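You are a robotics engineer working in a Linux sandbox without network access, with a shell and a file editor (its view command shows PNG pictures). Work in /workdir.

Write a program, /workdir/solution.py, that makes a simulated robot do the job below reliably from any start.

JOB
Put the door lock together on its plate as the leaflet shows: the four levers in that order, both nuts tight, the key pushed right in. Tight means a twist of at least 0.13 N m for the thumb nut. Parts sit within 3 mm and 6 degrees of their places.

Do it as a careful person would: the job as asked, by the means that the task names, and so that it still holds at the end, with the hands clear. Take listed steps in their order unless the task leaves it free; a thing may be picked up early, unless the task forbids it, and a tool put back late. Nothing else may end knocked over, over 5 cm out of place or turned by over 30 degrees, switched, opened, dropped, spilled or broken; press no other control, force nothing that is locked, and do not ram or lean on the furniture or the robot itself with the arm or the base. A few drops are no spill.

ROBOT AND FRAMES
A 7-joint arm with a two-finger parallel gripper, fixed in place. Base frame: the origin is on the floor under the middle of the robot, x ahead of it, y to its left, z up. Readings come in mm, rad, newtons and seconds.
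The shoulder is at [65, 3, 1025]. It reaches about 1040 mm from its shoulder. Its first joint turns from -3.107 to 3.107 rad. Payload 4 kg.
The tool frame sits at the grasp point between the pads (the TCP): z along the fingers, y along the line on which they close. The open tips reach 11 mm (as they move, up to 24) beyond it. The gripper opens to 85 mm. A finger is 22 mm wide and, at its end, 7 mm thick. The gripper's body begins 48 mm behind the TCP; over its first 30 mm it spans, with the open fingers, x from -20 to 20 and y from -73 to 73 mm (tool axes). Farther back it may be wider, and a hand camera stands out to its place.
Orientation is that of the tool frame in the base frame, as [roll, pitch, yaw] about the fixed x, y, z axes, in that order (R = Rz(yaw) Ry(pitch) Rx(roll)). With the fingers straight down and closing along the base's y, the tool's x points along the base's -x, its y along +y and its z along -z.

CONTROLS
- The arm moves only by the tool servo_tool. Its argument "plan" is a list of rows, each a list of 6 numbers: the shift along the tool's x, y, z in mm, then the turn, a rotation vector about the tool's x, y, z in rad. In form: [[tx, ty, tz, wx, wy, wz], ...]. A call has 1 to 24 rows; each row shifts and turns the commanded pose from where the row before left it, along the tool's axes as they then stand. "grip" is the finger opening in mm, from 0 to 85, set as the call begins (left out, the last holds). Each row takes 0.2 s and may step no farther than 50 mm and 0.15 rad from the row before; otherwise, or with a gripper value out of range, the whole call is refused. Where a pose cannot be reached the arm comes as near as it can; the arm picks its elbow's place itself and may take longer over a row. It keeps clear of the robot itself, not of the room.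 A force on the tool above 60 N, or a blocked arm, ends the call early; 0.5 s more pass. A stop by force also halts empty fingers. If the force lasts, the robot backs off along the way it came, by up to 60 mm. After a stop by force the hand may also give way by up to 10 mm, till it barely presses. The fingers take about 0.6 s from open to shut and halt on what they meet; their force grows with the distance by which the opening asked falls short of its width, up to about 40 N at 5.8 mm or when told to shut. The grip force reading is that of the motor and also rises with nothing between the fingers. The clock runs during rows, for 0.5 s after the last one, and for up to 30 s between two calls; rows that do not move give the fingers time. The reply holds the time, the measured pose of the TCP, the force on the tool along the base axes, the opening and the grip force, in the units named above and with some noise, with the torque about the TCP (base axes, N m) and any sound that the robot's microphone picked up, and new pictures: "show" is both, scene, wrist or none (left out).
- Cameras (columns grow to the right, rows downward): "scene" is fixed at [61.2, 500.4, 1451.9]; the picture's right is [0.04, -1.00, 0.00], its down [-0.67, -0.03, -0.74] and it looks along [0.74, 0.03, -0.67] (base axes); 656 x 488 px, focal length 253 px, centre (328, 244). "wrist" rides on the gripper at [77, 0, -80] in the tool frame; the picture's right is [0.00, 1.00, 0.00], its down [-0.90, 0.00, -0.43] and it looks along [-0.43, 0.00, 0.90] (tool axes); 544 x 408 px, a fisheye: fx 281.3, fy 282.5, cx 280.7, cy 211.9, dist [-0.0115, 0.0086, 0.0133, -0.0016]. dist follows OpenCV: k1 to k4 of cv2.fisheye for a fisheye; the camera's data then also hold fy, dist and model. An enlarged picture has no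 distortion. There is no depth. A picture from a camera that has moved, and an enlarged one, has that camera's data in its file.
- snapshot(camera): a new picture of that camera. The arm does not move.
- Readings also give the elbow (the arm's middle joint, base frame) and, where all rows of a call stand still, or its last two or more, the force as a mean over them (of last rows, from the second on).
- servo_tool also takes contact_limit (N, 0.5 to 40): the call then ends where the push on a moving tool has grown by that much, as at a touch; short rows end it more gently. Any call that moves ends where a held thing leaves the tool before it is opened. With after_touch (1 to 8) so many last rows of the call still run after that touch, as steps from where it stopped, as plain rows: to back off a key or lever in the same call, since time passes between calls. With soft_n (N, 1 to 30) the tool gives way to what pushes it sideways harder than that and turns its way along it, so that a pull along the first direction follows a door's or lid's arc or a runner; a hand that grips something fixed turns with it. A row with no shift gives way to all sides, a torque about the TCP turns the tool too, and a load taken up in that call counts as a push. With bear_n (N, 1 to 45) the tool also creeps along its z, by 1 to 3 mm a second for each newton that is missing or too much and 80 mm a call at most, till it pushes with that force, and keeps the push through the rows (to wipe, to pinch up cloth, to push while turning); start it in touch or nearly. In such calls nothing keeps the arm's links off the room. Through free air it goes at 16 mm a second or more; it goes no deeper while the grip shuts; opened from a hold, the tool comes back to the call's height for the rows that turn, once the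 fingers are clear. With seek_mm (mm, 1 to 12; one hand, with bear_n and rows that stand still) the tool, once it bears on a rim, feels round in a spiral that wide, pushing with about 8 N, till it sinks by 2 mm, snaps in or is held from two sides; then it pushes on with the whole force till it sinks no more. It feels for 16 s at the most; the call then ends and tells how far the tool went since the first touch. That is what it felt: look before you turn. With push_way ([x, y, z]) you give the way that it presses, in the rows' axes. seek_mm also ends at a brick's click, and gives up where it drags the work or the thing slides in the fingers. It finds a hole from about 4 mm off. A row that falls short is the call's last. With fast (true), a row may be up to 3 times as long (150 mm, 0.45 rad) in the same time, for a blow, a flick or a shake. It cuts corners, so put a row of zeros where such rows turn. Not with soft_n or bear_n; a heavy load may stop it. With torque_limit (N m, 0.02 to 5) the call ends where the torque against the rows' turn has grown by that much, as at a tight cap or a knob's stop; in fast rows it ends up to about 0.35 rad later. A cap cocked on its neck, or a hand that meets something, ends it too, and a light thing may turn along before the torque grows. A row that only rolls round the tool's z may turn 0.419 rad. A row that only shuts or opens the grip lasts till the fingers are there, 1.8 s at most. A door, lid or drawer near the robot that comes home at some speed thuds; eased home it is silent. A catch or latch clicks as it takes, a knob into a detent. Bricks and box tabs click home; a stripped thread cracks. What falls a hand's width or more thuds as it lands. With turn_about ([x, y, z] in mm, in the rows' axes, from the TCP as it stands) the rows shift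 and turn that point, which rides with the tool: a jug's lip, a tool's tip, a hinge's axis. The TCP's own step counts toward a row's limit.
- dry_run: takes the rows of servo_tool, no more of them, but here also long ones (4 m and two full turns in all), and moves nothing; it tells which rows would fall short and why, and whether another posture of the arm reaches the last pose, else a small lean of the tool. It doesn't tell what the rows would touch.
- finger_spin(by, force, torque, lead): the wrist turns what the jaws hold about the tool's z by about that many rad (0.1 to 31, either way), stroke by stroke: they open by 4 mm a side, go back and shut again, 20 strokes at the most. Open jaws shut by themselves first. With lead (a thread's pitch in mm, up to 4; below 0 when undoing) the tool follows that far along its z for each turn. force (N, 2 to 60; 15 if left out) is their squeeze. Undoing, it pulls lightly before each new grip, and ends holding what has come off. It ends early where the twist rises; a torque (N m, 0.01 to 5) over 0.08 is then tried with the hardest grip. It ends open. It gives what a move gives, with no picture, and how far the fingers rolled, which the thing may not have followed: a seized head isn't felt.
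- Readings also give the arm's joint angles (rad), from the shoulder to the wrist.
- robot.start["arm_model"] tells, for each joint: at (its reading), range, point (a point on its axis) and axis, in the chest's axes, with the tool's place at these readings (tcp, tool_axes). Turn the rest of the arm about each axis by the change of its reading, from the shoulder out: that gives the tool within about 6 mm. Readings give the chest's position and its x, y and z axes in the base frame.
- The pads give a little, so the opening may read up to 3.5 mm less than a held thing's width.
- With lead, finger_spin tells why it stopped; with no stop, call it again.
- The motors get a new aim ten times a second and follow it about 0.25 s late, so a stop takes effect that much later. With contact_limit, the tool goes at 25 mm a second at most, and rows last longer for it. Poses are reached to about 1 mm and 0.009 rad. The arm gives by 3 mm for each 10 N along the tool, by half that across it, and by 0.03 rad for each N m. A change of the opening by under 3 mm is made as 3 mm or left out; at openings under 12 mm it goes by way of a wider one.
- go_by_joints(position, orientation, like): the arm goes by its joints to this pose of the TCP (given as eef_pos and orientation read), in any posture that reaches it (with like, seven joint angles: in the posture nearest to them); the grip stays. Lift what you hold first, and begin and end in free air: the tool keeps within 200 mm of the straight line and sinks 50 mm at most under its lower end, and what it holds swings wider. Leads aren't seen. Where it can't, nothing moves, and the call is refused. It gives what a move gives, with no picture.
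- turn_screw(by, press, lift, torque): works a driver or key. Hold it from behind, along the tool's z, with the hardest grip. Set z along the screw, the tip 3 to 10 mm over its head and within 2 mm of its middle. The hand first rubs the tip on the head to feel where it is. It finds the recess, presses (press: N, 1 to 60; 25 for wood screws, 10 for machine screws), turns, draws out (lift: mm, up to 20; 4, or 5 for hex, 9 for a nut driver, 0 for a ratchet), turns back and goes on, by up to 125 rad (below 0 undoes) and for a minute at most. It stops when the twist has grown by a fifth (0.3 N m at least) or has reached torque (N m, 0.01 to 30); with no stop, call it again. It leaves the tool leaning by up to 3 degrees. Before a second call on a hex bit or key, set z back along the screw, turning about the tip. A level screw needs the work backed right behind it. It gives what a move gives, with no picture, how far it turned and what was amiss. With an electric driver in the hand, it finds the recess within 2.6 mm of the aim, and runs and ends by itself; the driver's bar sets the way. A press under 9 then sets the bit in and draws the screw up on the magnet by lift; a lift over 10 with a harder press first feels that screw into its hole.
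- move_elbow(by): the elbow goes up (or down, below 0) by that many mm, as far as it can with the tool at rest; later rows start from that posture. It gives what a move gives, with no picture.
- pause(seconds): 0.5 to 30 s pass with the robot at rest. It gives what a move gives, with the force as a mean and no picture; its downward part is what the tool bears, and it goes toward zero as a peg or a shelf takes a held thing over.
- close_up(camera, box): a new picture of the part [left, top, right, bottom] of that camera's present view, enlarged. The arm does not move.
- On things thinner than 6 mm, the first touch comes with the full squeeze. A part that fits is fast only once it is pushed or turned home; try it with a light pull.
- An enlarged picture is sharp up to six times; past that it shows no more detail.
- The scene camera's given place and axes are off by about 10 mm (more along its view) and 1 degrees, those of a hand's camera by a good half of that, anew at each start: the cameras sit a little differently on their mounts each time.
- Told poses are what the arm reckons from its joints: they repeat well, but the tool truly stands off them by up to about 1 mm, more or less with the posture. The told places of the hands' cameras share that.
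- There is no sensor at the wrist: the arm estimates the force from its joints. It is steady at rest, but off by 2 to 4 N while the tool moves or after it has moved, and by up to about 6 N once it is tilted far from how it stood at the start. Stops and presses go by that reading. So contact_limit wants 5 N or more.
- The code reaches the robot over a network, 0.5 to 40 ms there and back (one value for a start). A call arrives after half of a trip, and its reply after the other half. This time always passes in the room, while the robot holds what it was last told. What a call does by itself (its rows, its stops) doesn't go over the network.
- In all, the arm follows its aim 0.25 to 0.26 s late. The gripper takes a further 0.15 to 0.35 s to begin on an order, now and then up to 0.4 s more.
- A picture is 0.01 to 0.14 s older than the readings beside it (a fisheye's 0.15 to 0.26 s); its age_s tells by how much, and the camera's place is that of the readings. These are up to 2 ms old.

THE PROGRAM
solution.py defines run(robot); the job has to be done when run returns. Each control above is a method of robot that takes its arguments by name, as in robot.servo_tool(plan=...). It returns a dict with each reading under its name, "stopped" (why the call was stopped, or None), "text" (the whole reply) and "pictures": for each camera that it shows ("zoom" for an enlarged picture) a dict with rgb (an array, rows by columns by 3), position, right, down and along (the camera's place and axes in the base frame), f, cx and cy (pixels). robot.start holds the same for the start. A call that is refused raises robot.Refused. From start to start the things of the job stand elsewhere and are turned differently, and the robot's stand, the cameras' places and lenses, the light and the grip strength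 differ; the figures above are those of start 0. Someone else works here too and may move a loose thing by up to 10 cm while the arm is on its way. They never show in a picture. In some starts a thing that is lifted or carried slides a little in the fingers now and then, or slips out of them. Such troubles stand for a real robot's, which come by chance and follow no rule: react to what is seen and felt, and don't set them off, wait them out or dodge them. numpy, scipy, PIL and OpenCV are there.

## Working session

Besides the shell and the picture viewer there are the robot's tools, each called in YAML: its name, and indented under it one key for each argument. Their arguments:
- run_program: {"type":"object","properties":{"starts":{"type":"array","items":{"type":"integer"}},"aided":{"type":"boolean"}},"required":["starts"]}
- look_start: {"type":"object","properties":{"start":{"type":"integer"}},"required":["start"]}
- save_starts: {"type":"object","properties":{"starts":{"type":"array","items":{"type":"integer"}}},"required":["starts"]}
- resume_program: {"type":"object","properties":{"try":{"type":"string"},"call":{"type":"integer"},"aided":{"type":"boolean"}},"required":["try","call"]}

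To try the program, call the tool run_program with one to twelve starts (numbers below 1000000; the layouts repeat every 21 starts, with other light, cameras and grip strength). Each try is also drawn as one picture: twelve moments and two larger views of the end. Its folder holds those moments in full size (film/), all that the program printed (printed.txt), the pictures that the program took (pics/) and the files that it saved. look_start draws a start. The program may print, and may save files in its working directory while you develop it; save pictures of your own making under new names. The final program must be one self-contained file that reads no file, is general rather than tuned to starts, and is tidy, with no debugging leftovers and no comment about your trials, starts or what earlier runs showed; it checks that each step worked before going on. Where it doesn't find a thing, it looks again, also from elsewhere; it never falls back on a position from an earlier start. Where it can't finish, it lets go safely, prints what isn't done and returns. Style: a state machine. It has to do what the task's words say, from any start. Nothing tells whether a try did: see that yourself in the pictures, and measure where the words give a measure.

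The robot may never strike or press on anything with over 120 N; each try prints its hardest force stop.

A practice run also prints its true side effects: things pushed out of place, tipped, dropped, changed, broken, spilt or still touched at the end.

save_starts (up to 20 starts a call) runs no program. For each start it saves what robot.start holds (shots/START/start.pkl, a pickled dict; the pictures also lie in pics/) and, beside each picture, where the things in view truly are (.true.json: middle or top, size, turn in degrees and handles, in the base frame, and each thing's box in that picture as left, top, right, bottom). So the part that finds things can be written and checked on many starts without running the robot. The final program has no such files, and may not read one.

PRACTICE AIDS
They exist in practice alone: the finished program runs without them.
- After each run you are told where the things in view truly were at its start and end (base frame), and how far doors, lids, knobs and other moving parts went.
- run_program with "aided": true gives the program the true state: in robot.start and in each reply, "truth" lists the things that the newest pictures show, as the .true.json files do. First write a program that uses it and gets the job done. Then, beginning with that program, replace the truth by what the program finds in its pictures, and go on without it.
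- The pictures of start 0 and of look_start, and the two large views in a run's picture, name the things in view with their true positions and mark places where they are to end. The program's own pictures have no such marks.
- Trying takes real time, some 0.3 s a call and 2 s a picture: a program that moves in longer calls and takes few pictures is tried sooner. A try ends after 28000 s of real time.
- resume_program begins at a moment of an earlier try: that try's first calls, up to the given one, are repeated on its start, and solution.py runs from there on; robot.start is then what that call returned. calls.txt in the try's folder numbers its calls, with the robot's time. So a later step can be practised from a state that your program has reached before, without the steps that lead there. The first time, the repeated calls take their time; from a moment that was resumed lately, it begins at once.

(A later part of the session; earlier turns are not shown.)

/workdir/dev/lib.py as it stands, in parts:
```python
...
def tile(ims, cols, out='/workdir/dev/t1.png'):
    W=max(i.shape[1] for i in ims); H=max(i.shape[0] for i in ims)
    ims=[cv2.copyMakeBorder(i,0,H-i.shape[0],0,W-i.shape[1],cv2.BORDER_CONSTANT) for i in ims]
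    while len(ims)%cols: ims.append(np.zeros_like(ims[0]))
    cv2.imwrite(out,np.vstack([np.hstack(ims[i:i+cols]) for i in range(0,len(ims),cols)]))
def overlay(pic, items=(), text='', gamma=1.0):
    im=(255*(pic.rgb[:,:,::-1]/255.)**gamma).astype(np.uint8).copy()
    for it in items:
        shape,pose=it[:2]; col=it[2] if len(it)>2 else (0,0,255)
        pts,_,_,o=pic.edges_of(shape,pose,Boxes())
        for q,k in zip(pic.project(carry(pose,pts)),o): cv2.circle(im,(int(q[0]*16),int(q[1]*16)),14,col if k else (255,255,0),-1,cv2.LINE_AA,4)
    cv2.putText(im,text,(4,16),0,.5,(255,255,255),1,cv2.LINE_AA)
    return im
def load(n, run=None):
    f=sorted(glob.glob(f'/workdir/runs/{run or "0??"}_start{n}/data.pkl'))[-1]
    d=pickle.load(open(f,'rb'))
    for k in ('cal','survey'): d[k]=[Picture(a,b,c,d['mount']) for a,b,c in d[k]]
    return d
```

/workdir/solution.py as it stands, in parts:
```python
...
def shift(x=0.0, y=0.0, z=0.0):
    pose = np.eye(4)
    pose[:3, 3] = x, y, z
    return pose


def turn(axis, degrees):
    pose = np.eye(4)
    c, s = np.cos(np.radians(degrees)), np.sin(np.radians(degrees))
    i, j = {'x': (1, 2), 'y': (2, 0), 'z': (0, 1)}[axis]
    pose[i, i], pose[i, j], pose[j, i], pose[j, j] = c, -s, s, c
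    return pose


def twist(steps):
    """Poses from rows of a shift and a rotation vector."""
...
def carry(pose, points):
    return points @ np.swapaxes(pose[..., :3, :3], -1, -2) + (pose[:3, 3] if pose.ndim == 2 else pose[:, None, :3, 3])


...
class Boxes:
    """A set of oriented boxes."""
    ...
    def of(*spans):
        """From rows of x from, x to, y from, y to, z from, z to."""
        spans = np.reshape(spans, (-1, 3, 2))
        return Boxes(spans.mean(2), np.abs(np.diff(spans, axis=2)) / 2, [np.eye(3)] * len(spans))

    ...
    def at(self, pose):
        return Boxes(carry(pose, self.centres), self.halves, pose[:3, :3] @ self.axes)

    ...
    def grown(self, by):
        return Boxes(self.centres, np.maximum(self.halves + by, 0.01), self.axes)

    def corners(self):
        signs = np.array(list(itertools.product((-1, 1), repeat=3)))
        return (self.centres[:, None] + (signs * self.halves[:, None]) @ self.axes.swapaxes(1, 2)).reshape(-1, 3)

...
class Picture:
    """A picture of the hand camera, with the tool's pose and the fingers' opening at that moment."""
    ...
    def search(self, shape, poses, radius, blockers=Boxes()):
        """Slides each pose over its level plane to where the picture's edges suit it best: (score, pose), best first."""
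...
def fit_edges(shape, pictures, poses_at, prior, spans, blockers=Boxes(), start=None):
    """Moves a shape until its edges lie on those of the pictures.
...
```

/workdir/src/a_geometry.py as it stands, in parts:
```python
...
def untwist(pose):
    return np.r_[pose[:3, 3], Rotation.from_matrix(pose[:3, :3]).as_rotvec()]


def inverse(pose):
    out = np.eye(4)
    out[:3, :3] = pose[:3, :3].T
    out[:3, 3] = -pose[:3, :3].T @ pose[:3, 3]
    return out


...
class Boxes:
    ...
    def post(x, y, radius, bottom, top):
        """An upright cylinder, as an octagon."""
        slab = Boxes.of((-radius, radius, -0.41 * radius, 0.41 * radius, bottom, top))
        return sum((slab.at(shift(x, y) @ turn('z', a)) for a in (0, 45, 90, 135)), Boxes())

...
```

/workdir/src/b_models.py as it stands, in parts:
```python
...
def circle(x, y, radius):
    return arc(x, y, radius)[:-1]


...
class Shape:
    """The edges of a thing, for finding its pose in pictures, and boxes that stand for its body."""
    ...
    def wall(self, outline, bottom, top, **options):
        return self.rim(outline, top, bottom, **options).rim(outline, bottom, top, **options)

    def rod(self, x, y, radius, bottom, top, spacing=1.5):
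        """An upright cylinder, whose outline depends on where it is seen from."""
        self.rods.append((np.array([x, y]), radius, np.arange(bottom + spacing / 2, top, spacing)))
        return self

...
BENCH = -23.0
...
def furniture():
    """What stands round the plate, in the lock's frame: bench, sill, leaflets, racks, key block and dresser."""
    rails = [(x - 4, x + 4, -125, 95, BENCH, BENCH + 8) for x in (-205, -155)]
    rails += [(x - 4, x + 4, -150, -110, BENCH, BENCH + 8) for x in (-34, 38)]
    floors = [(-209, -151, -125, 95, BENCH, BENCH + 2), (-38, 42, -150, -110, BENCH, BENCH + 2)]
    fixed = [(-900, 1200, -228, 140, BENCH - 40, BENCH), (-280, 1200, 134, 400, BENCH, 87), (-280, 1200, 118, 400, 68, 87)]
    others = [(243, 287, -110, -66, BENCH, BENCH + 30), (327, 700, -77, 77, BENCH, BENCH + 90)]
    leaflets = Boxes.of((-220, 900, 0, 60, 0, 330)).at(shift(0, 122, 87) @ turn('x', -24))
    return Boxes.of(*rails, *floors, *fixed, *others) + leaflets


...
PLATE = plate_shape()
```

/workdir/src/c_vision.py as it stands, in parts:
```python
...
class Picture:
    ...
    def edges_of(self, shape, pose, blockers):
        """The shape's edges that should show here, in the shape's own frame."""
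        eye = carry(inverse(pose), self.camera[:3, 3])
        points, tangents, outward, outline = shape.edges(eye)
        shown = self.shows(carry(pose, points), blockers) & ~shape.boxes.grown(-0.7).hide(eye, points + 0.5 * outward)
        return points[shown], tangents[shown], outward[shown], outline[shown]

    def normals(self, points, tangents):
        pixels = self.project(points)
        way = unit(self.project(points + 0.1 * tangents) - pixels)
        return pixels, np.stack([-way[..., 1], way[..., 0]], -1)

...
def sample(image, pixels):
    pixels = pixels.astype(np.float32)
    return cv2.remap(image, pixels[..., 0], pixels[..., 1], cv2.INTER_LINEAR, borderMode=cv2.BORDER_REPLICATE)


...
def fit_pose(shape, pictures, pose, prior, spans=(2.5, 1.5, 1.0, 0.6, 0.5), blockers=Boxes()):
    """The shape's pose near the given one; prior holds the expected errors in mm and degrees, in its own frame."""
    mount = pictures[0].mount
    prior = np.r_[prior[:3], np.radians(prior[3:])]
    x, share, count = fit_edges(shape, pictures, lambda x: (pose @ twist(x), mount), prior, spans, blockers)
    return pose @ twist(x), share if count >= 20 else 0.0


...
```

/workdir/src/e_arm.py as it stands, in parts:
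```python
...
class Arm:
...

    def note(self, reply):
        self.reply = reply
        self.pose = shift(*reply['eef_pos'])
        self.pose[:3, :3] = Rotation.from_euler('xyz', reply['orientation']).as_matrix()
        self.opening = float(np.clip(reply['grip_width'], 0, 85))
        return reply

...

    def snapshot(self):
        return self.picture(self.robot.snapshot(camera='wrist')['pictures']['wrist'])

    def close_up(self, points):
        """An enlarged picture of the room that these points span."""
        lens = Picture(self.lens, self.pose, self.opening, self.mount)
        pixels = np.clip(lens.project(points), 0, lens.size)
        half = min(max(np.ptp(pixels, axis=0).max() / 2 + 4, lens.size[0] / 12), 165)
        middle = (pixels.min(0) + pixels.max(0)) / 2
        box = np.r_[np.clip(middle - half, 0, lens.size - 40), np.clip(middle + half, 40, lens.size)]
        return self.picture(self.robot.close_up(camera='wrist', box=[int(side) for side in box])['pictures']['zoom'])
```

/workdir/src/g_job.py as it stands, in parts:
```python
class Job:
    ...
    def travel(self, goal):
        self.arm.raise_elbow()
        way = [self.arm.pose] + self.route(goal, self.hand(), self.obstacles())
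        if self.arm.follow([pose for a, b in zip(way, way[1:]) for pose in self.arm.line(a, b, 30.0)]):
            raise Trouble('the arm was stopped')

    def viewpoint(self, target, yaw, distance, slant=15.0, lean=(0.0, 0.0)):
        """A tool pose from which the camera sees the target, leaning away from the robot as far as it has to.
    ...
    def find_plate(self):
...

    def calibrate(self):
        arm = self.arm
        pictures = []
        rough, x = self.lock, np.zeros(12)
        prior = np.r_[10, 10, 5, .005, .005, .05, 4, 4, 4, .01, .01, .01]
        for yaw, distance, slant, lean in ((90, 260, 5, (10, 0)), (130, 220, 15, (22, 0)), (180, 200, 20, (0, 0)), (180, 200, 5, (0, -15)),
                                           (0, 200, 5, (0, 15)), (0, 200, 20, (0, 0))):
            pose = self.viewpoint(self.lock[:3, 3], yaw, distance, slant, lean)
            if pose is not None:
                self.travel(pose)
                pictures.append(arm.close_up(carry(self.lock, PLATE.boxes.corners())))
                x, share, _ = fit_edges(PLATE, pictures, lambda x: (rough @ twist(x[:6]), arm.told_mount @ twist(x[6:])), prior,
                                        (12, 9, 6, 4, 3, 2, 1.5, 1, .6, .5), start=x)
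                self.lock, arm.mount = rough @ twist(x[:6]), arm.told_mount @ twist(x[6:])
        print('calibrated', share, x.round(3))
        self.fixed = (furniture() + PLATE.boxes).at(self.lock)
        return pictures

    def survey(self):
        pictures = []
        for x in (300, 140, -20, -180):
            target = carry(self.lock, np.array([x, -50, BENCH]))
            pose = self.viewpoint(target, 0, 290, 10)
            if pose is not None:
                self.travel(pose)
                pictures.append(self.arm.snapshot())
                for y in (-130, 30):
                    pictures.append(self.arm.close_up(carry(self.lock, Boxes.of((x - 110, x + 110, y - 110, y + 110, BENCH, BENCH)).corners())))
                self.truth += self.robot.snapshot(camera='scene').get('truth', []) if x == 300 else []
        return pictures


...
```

View /workdir/dev/t1.png

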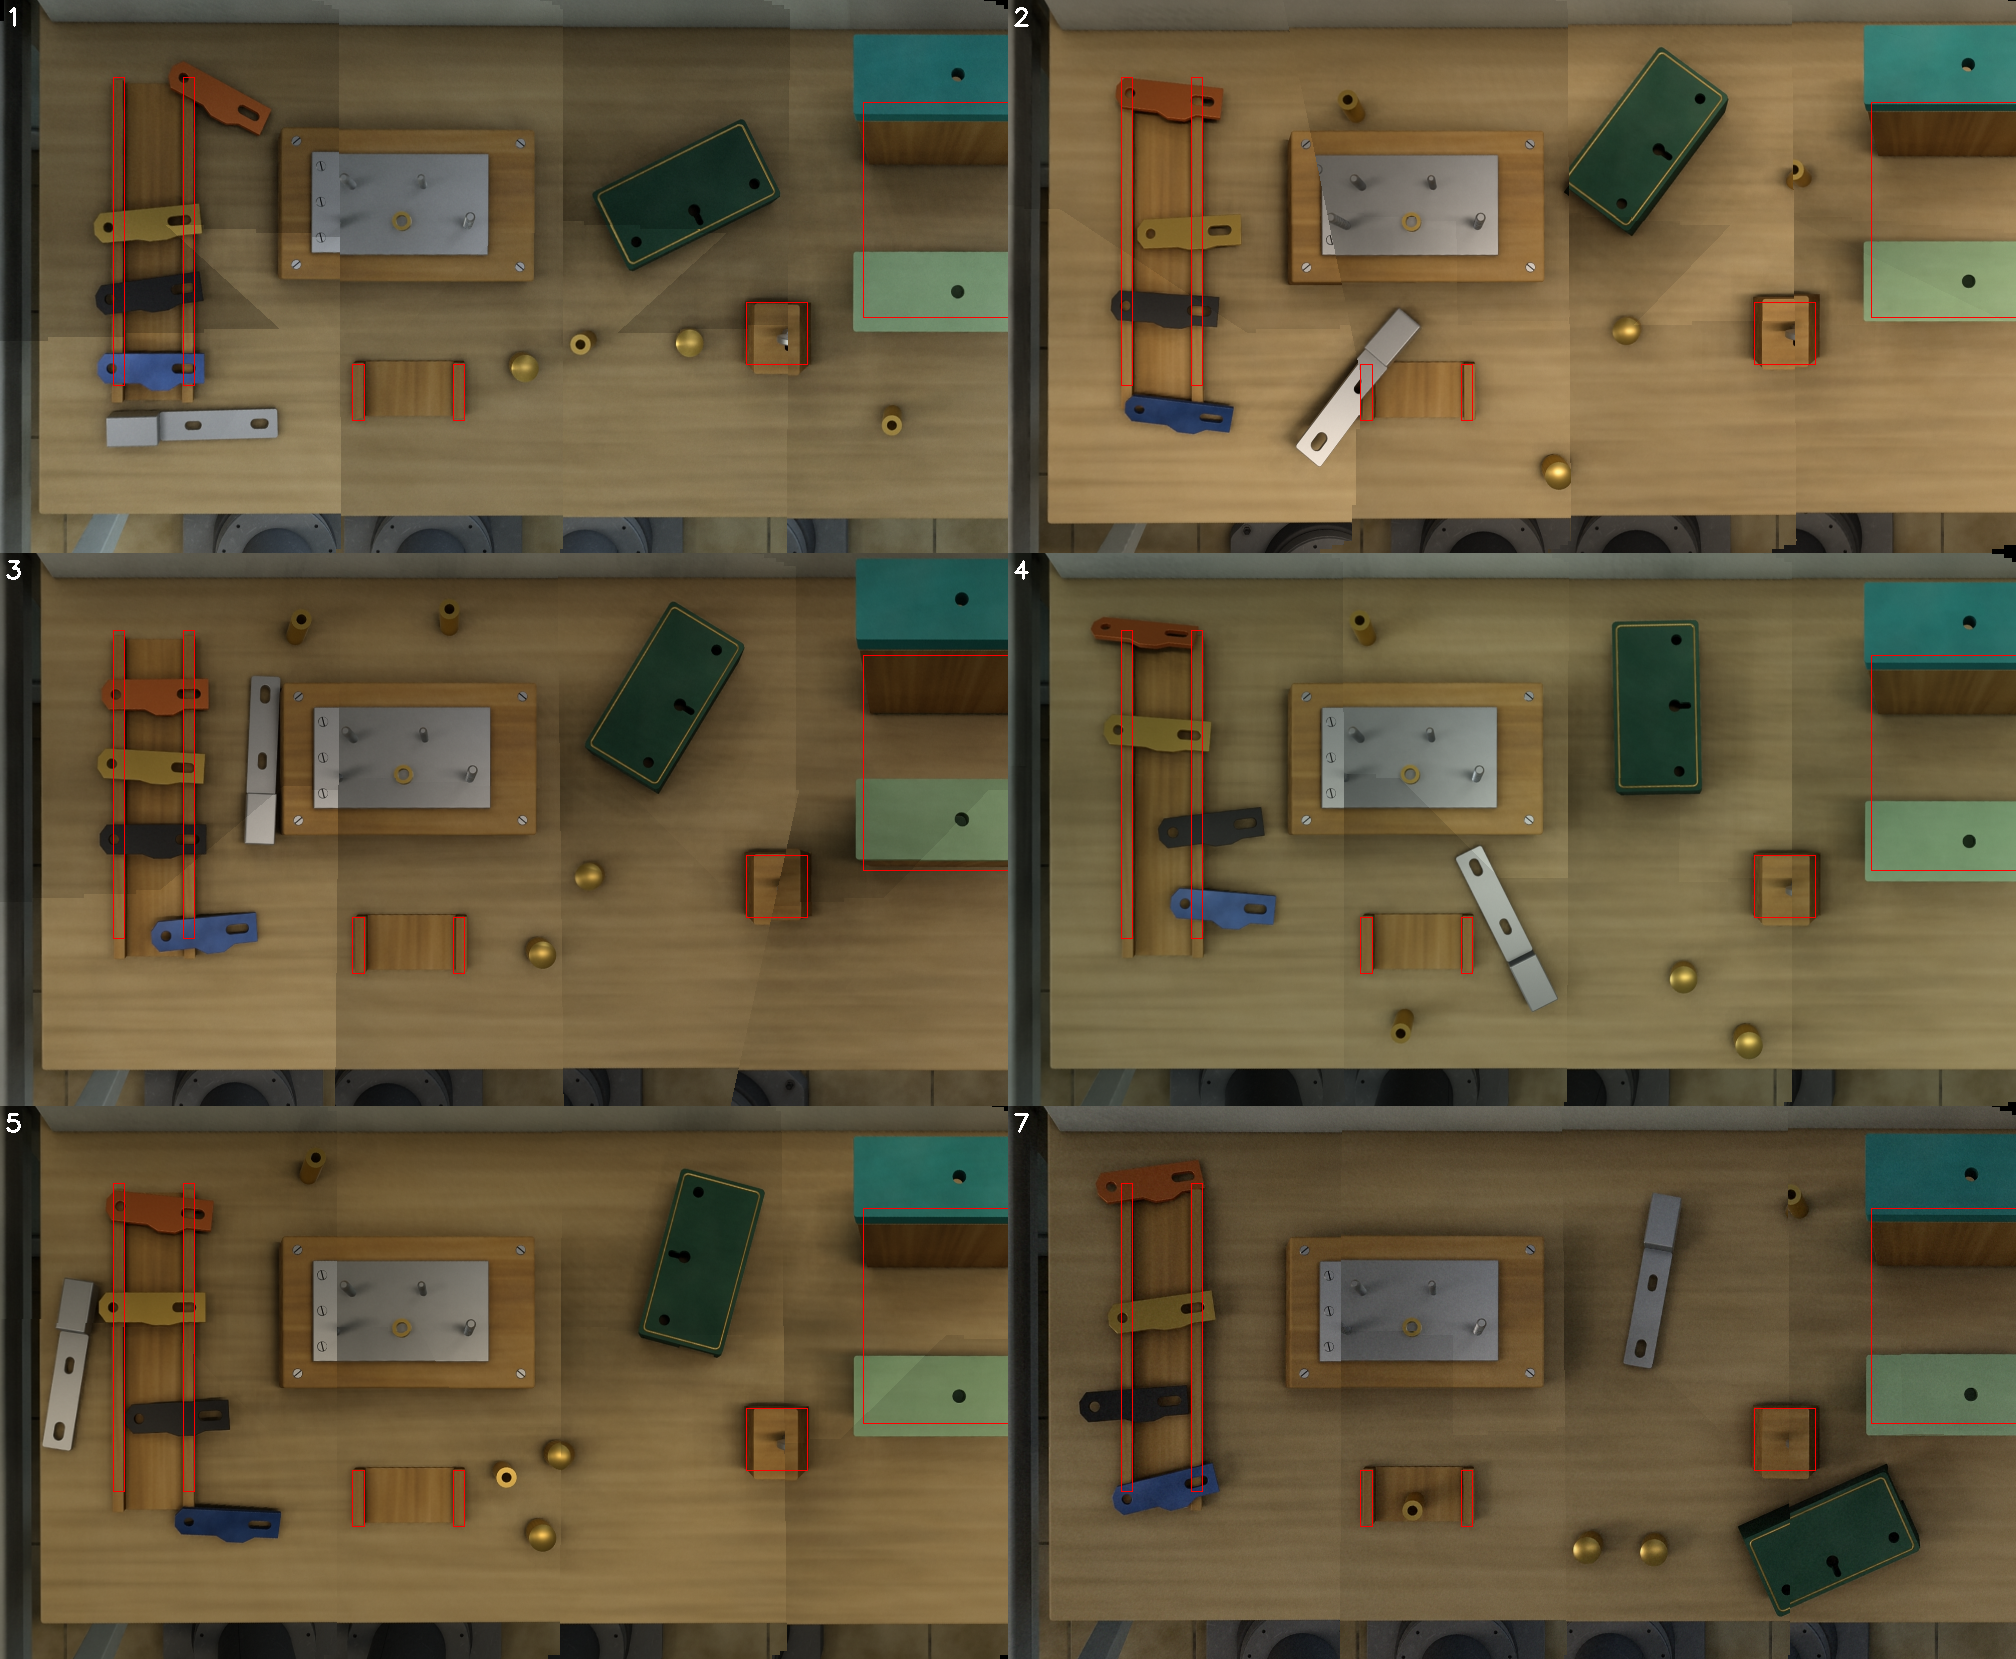

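```bash
cd /workdir && python3 - <<'E'
s=open('src/g_job.py').read()
i=s.index('    def calibrate(self):'); j=s.index('    def survey(self):')
s=s[:i]+'''    def calibrate(self):
        arm = self.arm
        pictures, x, share = [], np.zeros(12), 0.0
        rough = self.lock
        prior = np.r_[10, 10, 8, .004, .004, .05, 4, 4, 8, .01, .01, .01]
        for yaw, distance, slant, lean in ((90, 250, 10, (5, 0)), (110, 200, 15, (28, 0)), (180, 200, 20, (5, 15)), (180, 190, 5, (5, -25)),
                                           (0, 190, 5, (5, 25)), (0, 200, 20, (5, -15))):
            pose = self.viewpoint(self.lock[:3, 3], yaw, distance, slant, lean)
            if pose is None:
                continue
            self.travel(pose)
            pictures.append(arm.close_up(carry(self.lock, PLATE.boxes.corners())))
            if len(pictures) == 1:
                rough = pictures[0].search(PLATE, [rough @ turn('z', a) for a in np.arange(-6, 7, 1.5)], 30)[0][1]
            x, share, _ = fit_edges(PLATE, pictures, lambda x: (rough @ twist(x[:6]), arm.told_mount @ twist(x[6:])), prior,
                                    (7, 5, 4, 3, 2, 1.5, 1, .6, .5), start=x)
            self.lock, arm.mount = rough @ twist(x[:6]), arm.told_mount @ twist(x[6:])
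        print('calibrated', len(pictures), round(share, 2), self.lock[:3, 3].round(1), x[6:9].round(1))
        self.fixed = (furniture() + PLATE.boxes).at(self.lock)
        return pictures

'''+s[j:]
open('src/g_job.py','w').write(s)
s=open('src/e_arm.py').read()
s=s.replace('''    def note(self, reply):
        self.reply = reply''','''    def rest(self):
        """Pictures are older than the readings, so the arm has to have stood still for a moment."""
        if not self.rested:
            self.note(self.robot.pause(seconds=1.0))
            self.rested = True

    def note(self, reply):
        self.reply, self.rested = reply, False''')
s=s.replace('''    def snapshot(self):
''','''    def snapshot(self):
        self.rest()
''').replace('''        lens = Picture(self.lens''','''        self.rest()
        lens = Picture(self.lens''')
open('src/e_arm.py','w').write(s)
s=open('src/b_models.py').read()
s=s.replace("(x - 4, x + 4, -125, 95, BENCH, BENCH + 8) for x in (-205, -155)","(x - 4, x + 4, -138, 92, BENCH, BENCH + 8) for x in (-206, -156)").replace("(-209, -151, -125, 95,","(-210, -152, -138, 92,")
s=s.replace("(x - 4, x + 4, -150, -110, BENCH, BENCH + 8) for x in (-34, 38)","(x - 4, x + 4, -149, -108, BENCH, BENCH + 8) for x in (-34, 38)").replace("(-38, 42, -150, -110,","(-38, 42, -149, -108,")
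open('src/b_models.py','w').write(s)
E
cat src/[a-z]_*.py > solution.py; cat >> solution.py <<'E'

def run(robot):
    import pickle
    job = Job(robot)
    job.truth=[]
    job.find_plate()
    out = dict(told=job.arm.told_mount, survey=[])
    out['cal'] = [(p.data, p.tool, p.opening) for p in job.calibrate()]
    out.update(lock=job.lock, mount=job.arm.mount)
    job.fixed += Boxes.of((250,280,-100,-75,0,48)).at(job.lock)
    tr={t['name']+str(i):t for i,t in enumerate(robot.start['truth'])}
    for t in robot.start['truth']:
        name=t['name']
        if name in ('door key','thumb nut','lock cover'):
            c=np.array(t['middle'],float); r={'door key':40,'thumb nut':16,'lock cover':65}[name]
            for yaw,lean,slant in ((90,(45,0),-5),(180,(0,-45),-5),(0,(0,45),-5),(-60,(10,0),30),(90,(0,0),0),(135,(30,-30),0)):
                pose=job.viewpoint(c,yaw,210,slant,lean)
                if pose is None: print(name,yaw,'none'); continue
                job.travel(pose)
                p=job.arm.close_up(Boxes.of((-r,r,-r,r,-r,r)).at(shift(*c)).grown(-r*.3).corners())
                out['survey'].append((p.data,p.tool,p.opening))
    pickle.dump(out, open('data.pkl', 'wb'))
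E
python3 -c "
import pickle;d=pickle.load(open('/workdir/runs/011_start1/data.pkl','rb'));print(d['truth'][:2])"
```

```text
[{'name': 'lock bolt', 'centre': [284.0, 483.0, 746.0], 'size': [121.0, 21.0, 13.0], 'yaw': 137.0, 'tilt': 0, 'foot_top_z': [740.0, 753.0]}, {'name': 'brass lever', 'centre': [363.0, 607.0, 749.0], 'size': [75.0, 23.0, 3.0], 'yaw': -39.0, 'tilt': 0, 'foot_top_z': [748.0, 751.0]}]
```

run_program:
  starts: [0]
  aided: true

```text
start 0: the program crashed; ended at 45 s after 24 calls; force stops 0; side effects: none; picture: runs/012_start0/film.png
truly, at the start (base frame, mm): lock bolt middle [299.0, 403.0, 746.0], turned 16.0 degrees; brass lever middle [377.0, 548.0, 749.0], turned -45.0 degrees; blued lever middle [276.0, 453.0, 749.0], turned -50.0 degrees; copper lever middle [448.0, 591.0, 749.0], turned -49.0 degrees; black lever middle [343.0, 510.0, 749.0], turned -41.0 degrees; spacer sleeve middle [338.0, 341.0, 751.0], turned 68.0 degrees; spacer sleeve middle [434.0, 316.0, 753.0], turned -1.0 degrees; lock cover middle [678.0, 290.0, 752.0], turned -131.0 degrees; door key middle [628.0, 168.0, 775.0], turned -45.0 degrees; thumb nut middle [431.0, 243.0, 748.0], turned 147.0 degrees; thumb nut middle [544.0, 201.0, 748.0], turned 33.0 degrees; green drawer middle [733.0, 108.0, 784.0], turned -45.0 degrees
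truly, at the end (base frame, mm): lock bolt middle [299.0, 403.0, 746.0], turned 16.0 degrees; brass lever middle [377.0, 548.0, 749.0], turned -45.0 degrees; blued lever middle [276.0, 453.0, 749.0], turned -50.0 degrees; copper lever middle [448.0, 591.0, 749.0], turned -49.0 degrees; black lever middle [343.0, 510.0, 749.0], turned -41.0 degrees; spacer sleeve middle [338.0, 341.0, 751.0], turned 68.0 degrees; spacer sleeve middle [434.0, 316.0, 753.0], turned -1.0 degrees; lock cover middle [678.0, 290.0, 752.0], turned -131.0 degrees; door key middle [628.0, 168.0, 775.0], turned -45.0 degrees; thumb nut middle [431.0, 243.0, 748.0], turned 147.0 degrees; thumb nut middle [544.0, 201.0, 748.0], turned 33.0 degrees; leaflet middle [638.0, 553.0, 995.0], turned -45.0 degrees; name plate middle [210.0, 695.0, 750.0], turned -45.0 degrees; brass cap middle [159.0, 633.0, 746.0], turned 135.0 degrees; knurled nut middle [117.0, 590.0, 749.0], turned 135.0 degrees; green drawer middle [733.0, 108.0, 784.0], turned -45.0 degrees
candidate 0.53 0.7 0.66 [509.81601203 429.60661859 767.29688849] -45.1124238701551
calibrated 5 0.92 [503.6 417.9 763.5] [ 1.7  2.8 -0.3]
Traceback (most recent call last):
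  File "solution.py", line 772, in run
    c=np.array(t['middle'],float); r={'door key':40,'thumb nut':16,'lock cover':65}[name]
               ~^^^^^^^^^^
KeyError: 'middle'
```

```bash
cd /workdir && sed -i "s/t\['middle'\]/t['centre']/" solution.py
```

```text
(no output)
```

run_program:
  starts: [0]
  aided: true

```text
start 0: the program ran to its end; ended at 165 s after 81 calls; force stops 0; side effects: none; picture: runs/013_start0/film.png
truly, at the start (base frame, mm): lock bolt middle [299.0, 403.0, 746.0], turned 16.0 degrees; brass lever middle [377.0, 548.0, 749.0], turned -45.0 degrees; blued lever middle [276.0, 453.0, 749.0], turned -50.0 degrees; copper lever middle [448.0, 591.0, 749.0], turned -49.0 degrees; black lever middle [343.0, 510.0, 749.0], turned -41.0 degrees; spacer sleeve middle [338.0, 341.0, 751.0], turned 68.0 degrees; spacer sleeve middle [434.0, 316.0, 753.0], turned -1.0 degrees; lock cover middle [678.0, 290.0, 752.0], turned -131.0 degrees; door key middle [628.0, 168.0, 775.0], turned -45.0 degrees; thumb nut middle [431.0, 243.0, 748.0], turned 147.0 degrees; thumb nut middle [544.0, 201.0, 748.0], turned 33.0 degrees; green drawer middle [733.0, 108.0, 784.0], turned -45.0 degrees
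truly, at the end (base frame, mm): lock bolt middle [299.0, 403.0, 746.0], turned 16.0 degrees; brass lever middle [377.0, 548.0, 749.0], turned -45.0 degrees; blued lever middle [276.0, 453.0, 749.0], turned -50.0 degrees; copper lever middle [448.0, 591.0, 749.0], turned -49.0 degrees; black lever middle [343.0, 510.0, 749.0], turned -41.0 degrees; spacer sleeve middle [338.0, 341.0, 751.0], turned 68.0 degrees; spacer sleeve middle [434.0, 316.0, 753.0], turned -1.0 degrees; lock cover middle [678.0, 290.0, 752.0], turned -131.0 degrees; door key middle [628.0, 168.0, 775.0], turned -45.0 degrees; thumb nut middle [431.0, 243.0, 748.0], turned 147.0 degrees; thumb nut middle [544.0, 201.0, 748.0], turned 33.0 degrees; green drawer middle [733.0, 108.0, 784.0], turned -45.0 degrees; teal drawer middle [811.0, 186.0, 784.0], turned -45.0 degrees; blue drawer middle [832.0, 9.0, 784.0], turned -45.0 degrees; leaflet middle [638.0, 553.0, 995.0], turned -45.0 degrees; cream drawer middle [910.0, 87.0, 784.0], turned -45.0 degrees
candidate 0.53 0.7 0.67 [509.811173   429.73434912 767.17853138] -45.106019941475324
calibrated 5 0.95 [503.6 418.  763.2] [1.5 2.5 0.1]
lock cover 90 none
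lock cover 135 none
door key 90 none
door key 135 none
thumb nut 90 none
thumb nut 135 none
thumb nut 90 none
thumb nut 135 none
```

```bash
cd /workdir && python3 - <<'E'
exec(open('/workdir/dev/lib.py').read())
d=load(0,'013'); lock=d['lock']
out=[]
for p in d['cal']:
    f,s=fit_pose(PLATE,[p],lock,(2,2,.01,.01,.01,.01),(2,1,.6,.5)); out.append(np.r_[untwist(inverse(lock)@f)[:2],s])
print(np.array(out))
tile([cv2.resize(overlay(p,text=str(i),gamma=.8),None,fx=.62,fy=.62,interpolation=cv2.INTER_AREA) for i,p in enumerate(d['survey'])],6)
E
```

```text
[[ 0.03 -0.04  1.  ]
 [-0.08 -0.1   0.99]
 [ 0.02  0.06  0.99]
 [ 0.29  0.08  0.94]
 [-0.04 -0.05  0.98]]
```

View /workdir/dev/t1.png

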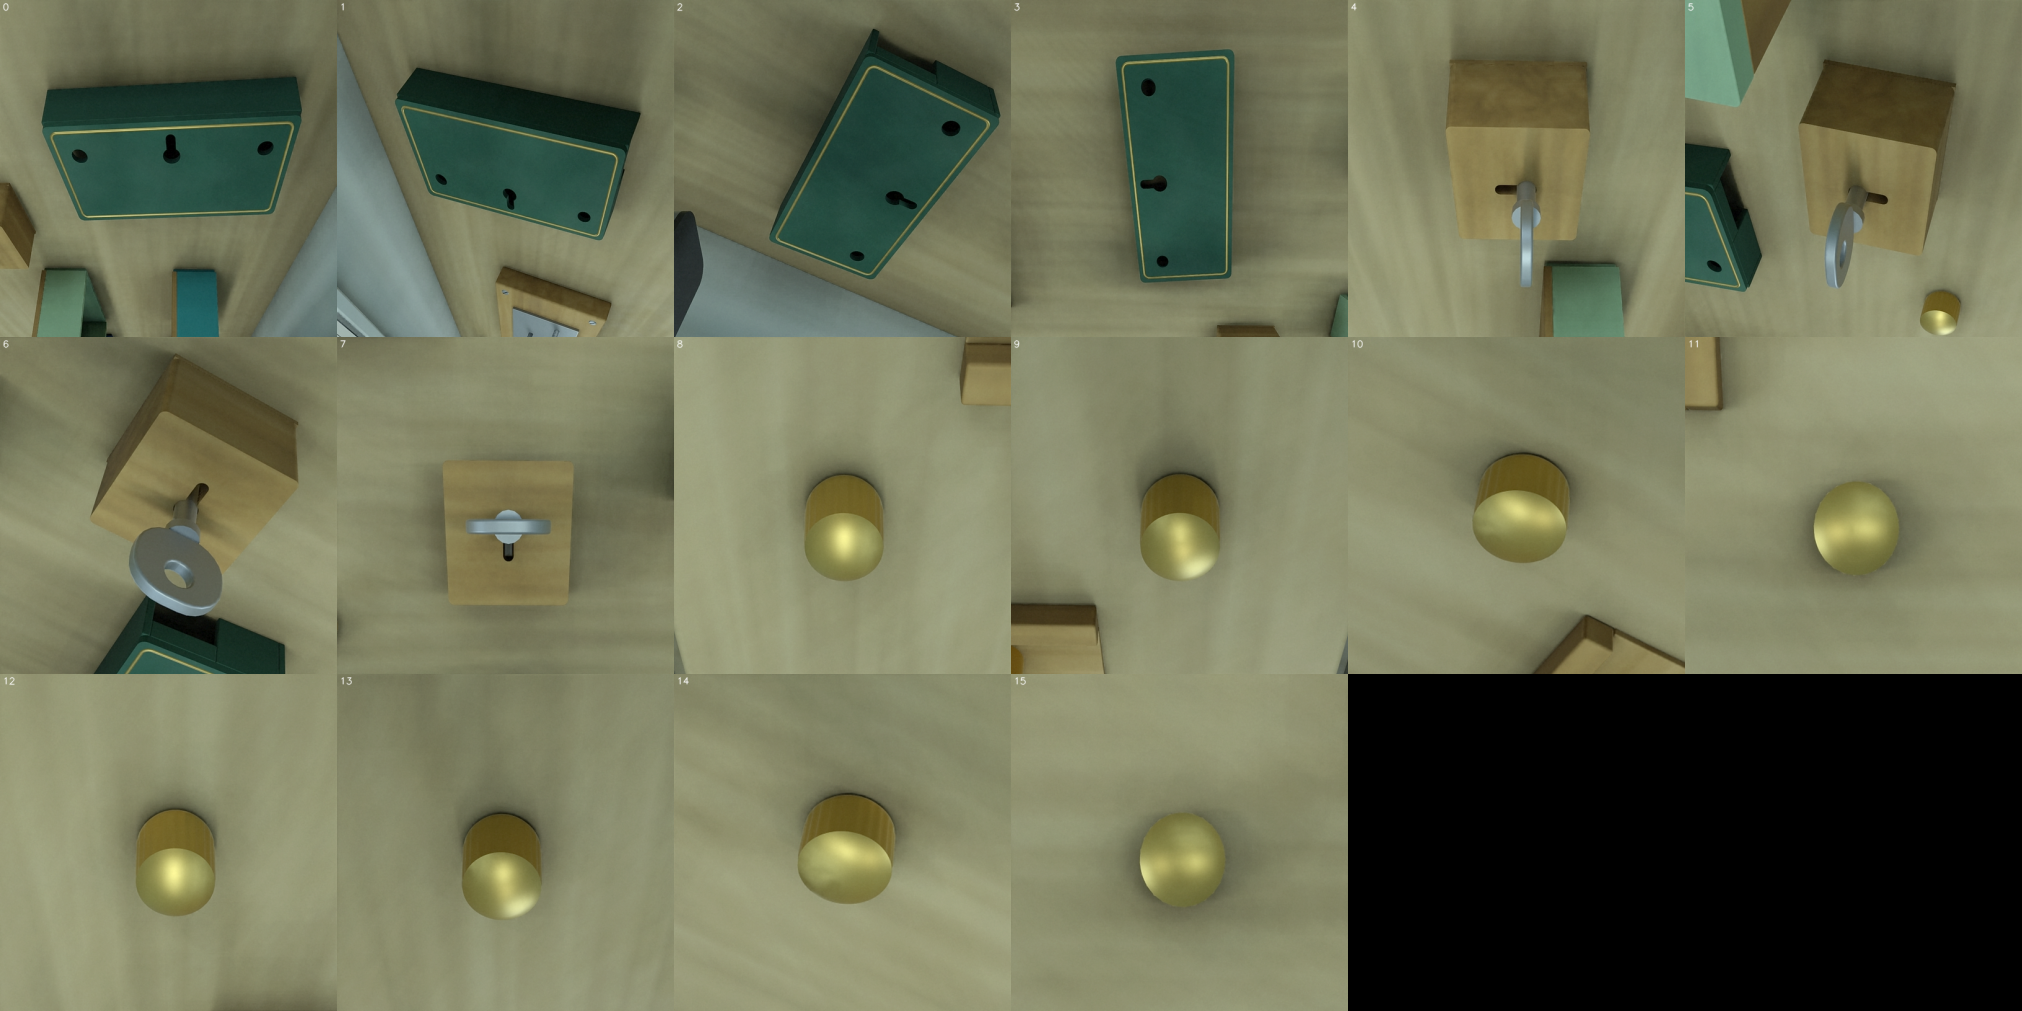

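```bash
cd /workdir && cat > dev/t_par.py <<'E'
exec(open('/workdir/dev/lib.py').read())
from scipy.optimize import minimize
def energy(shape,pose,pics):
    tot=[];
    for p in pics:
        pts,t,_,o=p.edges_of(shape,pose,Boxes())
        if not len(pts): continue
        px,n=p.normals(carry(pose,pts),t@pose[:3,:3].T)
        pr=sample(p.soft,px[:,None]+np.array([-.7,.7])[:,None]*n[:,None])
        tot.append(np.sqrt(np.linalg.norm(pr[:,1]-pr[:,0],axis=1)+.5))
    return -np.concatenate(tot).mean()
def tune(build,p0,pose,pics,free=(0,1,2,3,4,5),blurs=(3,1.5,.5)):
    p=np.r_[np.zeros(len(free)),p0].astype(float)
    def ps(v):
        x=np.zeros(6); x[list(free)]=v[:len(free)]; x[3:]*=.02; return pose@twist(x)
    for b in blurs:
        for q in pics: q.soft=cv2.GaussianBlur(q.image,(0,0),b)
        f=lambda v:energy(build(*v[len(free):]),ps(v),pics)
        best=f(p)
        for step in (b*.2,b*.1):
            for it in range(6):
                moved=False
                for k in range(len(p)):
                    for s in (step,-step):
                        q=p.copy(); q[k]+=s; e=f(q)
                        if e<best: best,p,moved=e,q,True; break
                if not moved: break
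    return p[len(free):],ps(p)
E
cat > dev/t_key.py <<'E'
exec(open('/workdir/dev/t_par.py').read())
d=load(0,'013'); lock=d['lock']; S=d['survey']
def key(R,r,t,cr,cz,ch,sr):
    bow=shift(z=54)@turn('x',90)
    s=Shape(Boxes.of((-9,9,-t,t,45,63))+Boxes.post(0,0,cr,cz-ch,cz))
    s.wall(circle(0,0,R),-t,t,pose=bow,spacing=1,keep=lambda x,y:y>-12).wall(circle(0,0,r),-t,t,pose=bow,hole=True,spacing=1)
    s.wall(circle(0,0,cr),cz-ch,cz,spacing=1).rod(0,0,sr,26,cz-ch-3,1)
    return s
pose=lock@shift(263,-88,-21)
pics=S[4:8]
pose=pics[3].search(key(13,4.5,2,4.7,39,2,3),[pose],8)[0][1]
pose,sh=fit_pose(key(13,4.5,2,4.7,39,2,3),pics,pose,(3,3,3,2,2,2),(3,2,1.5,1)); print(sh)
p,pose=tune(key,(13,4.5,2,4.7,39,2,3),pose,pics); print(p,untwist(inverse(lock)@pose))
ims=[overlay(q,[(key(*p),pose)]) for q in pics]
def nut(R,h,b): return Shape(Boxes.post(0,0,R,0,h)).wall(circle(0,0,R),b,h,spacing=1).rod(0,0,R,1,h-1,1)
for c,pics in (((431,243),S[8:12]),((544,201),S[12:16])):
    pose=shift(*c,740)
    pose,sh=fit_pose(nut(9.3,15,0),pics,pose,(3,3,3,.1,.1,.1),(3,2,1.5,1))
    if sh<.3:
        pose=shift(*((431,243) if c[0]>500 else (544,201)),740); pose,sh=fit_pose(nut(9.3,15,0),pics,pose,(3,3,3,.1,.1,.1),(3,2,1.5,1))
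    p,pose=tune(nut,(9.3,15,0),pose,pics,(0,1,2)); print(sh,p,pose[:3,3])
ims+=[overlay(q,[(nut(*p),pose)]) for q in pics]
tile([i[60:-20,80:-80] for i in ims],4)
E
python3 dev/t_key.py
```

```text
0.6698473282442748
[13.    2.6   1.65  5.15 41.4   1.3   3.3 ] [265.24 -84.88 -19.81   0.     0.     0.  ]
0.667741935483871 [ 9.6  14.25  1.3 ] [432.89 243.06 739.41]
0.7032258064516129 [ 9.55 15.    2.  ] [546.35 202.11 738.68]
```

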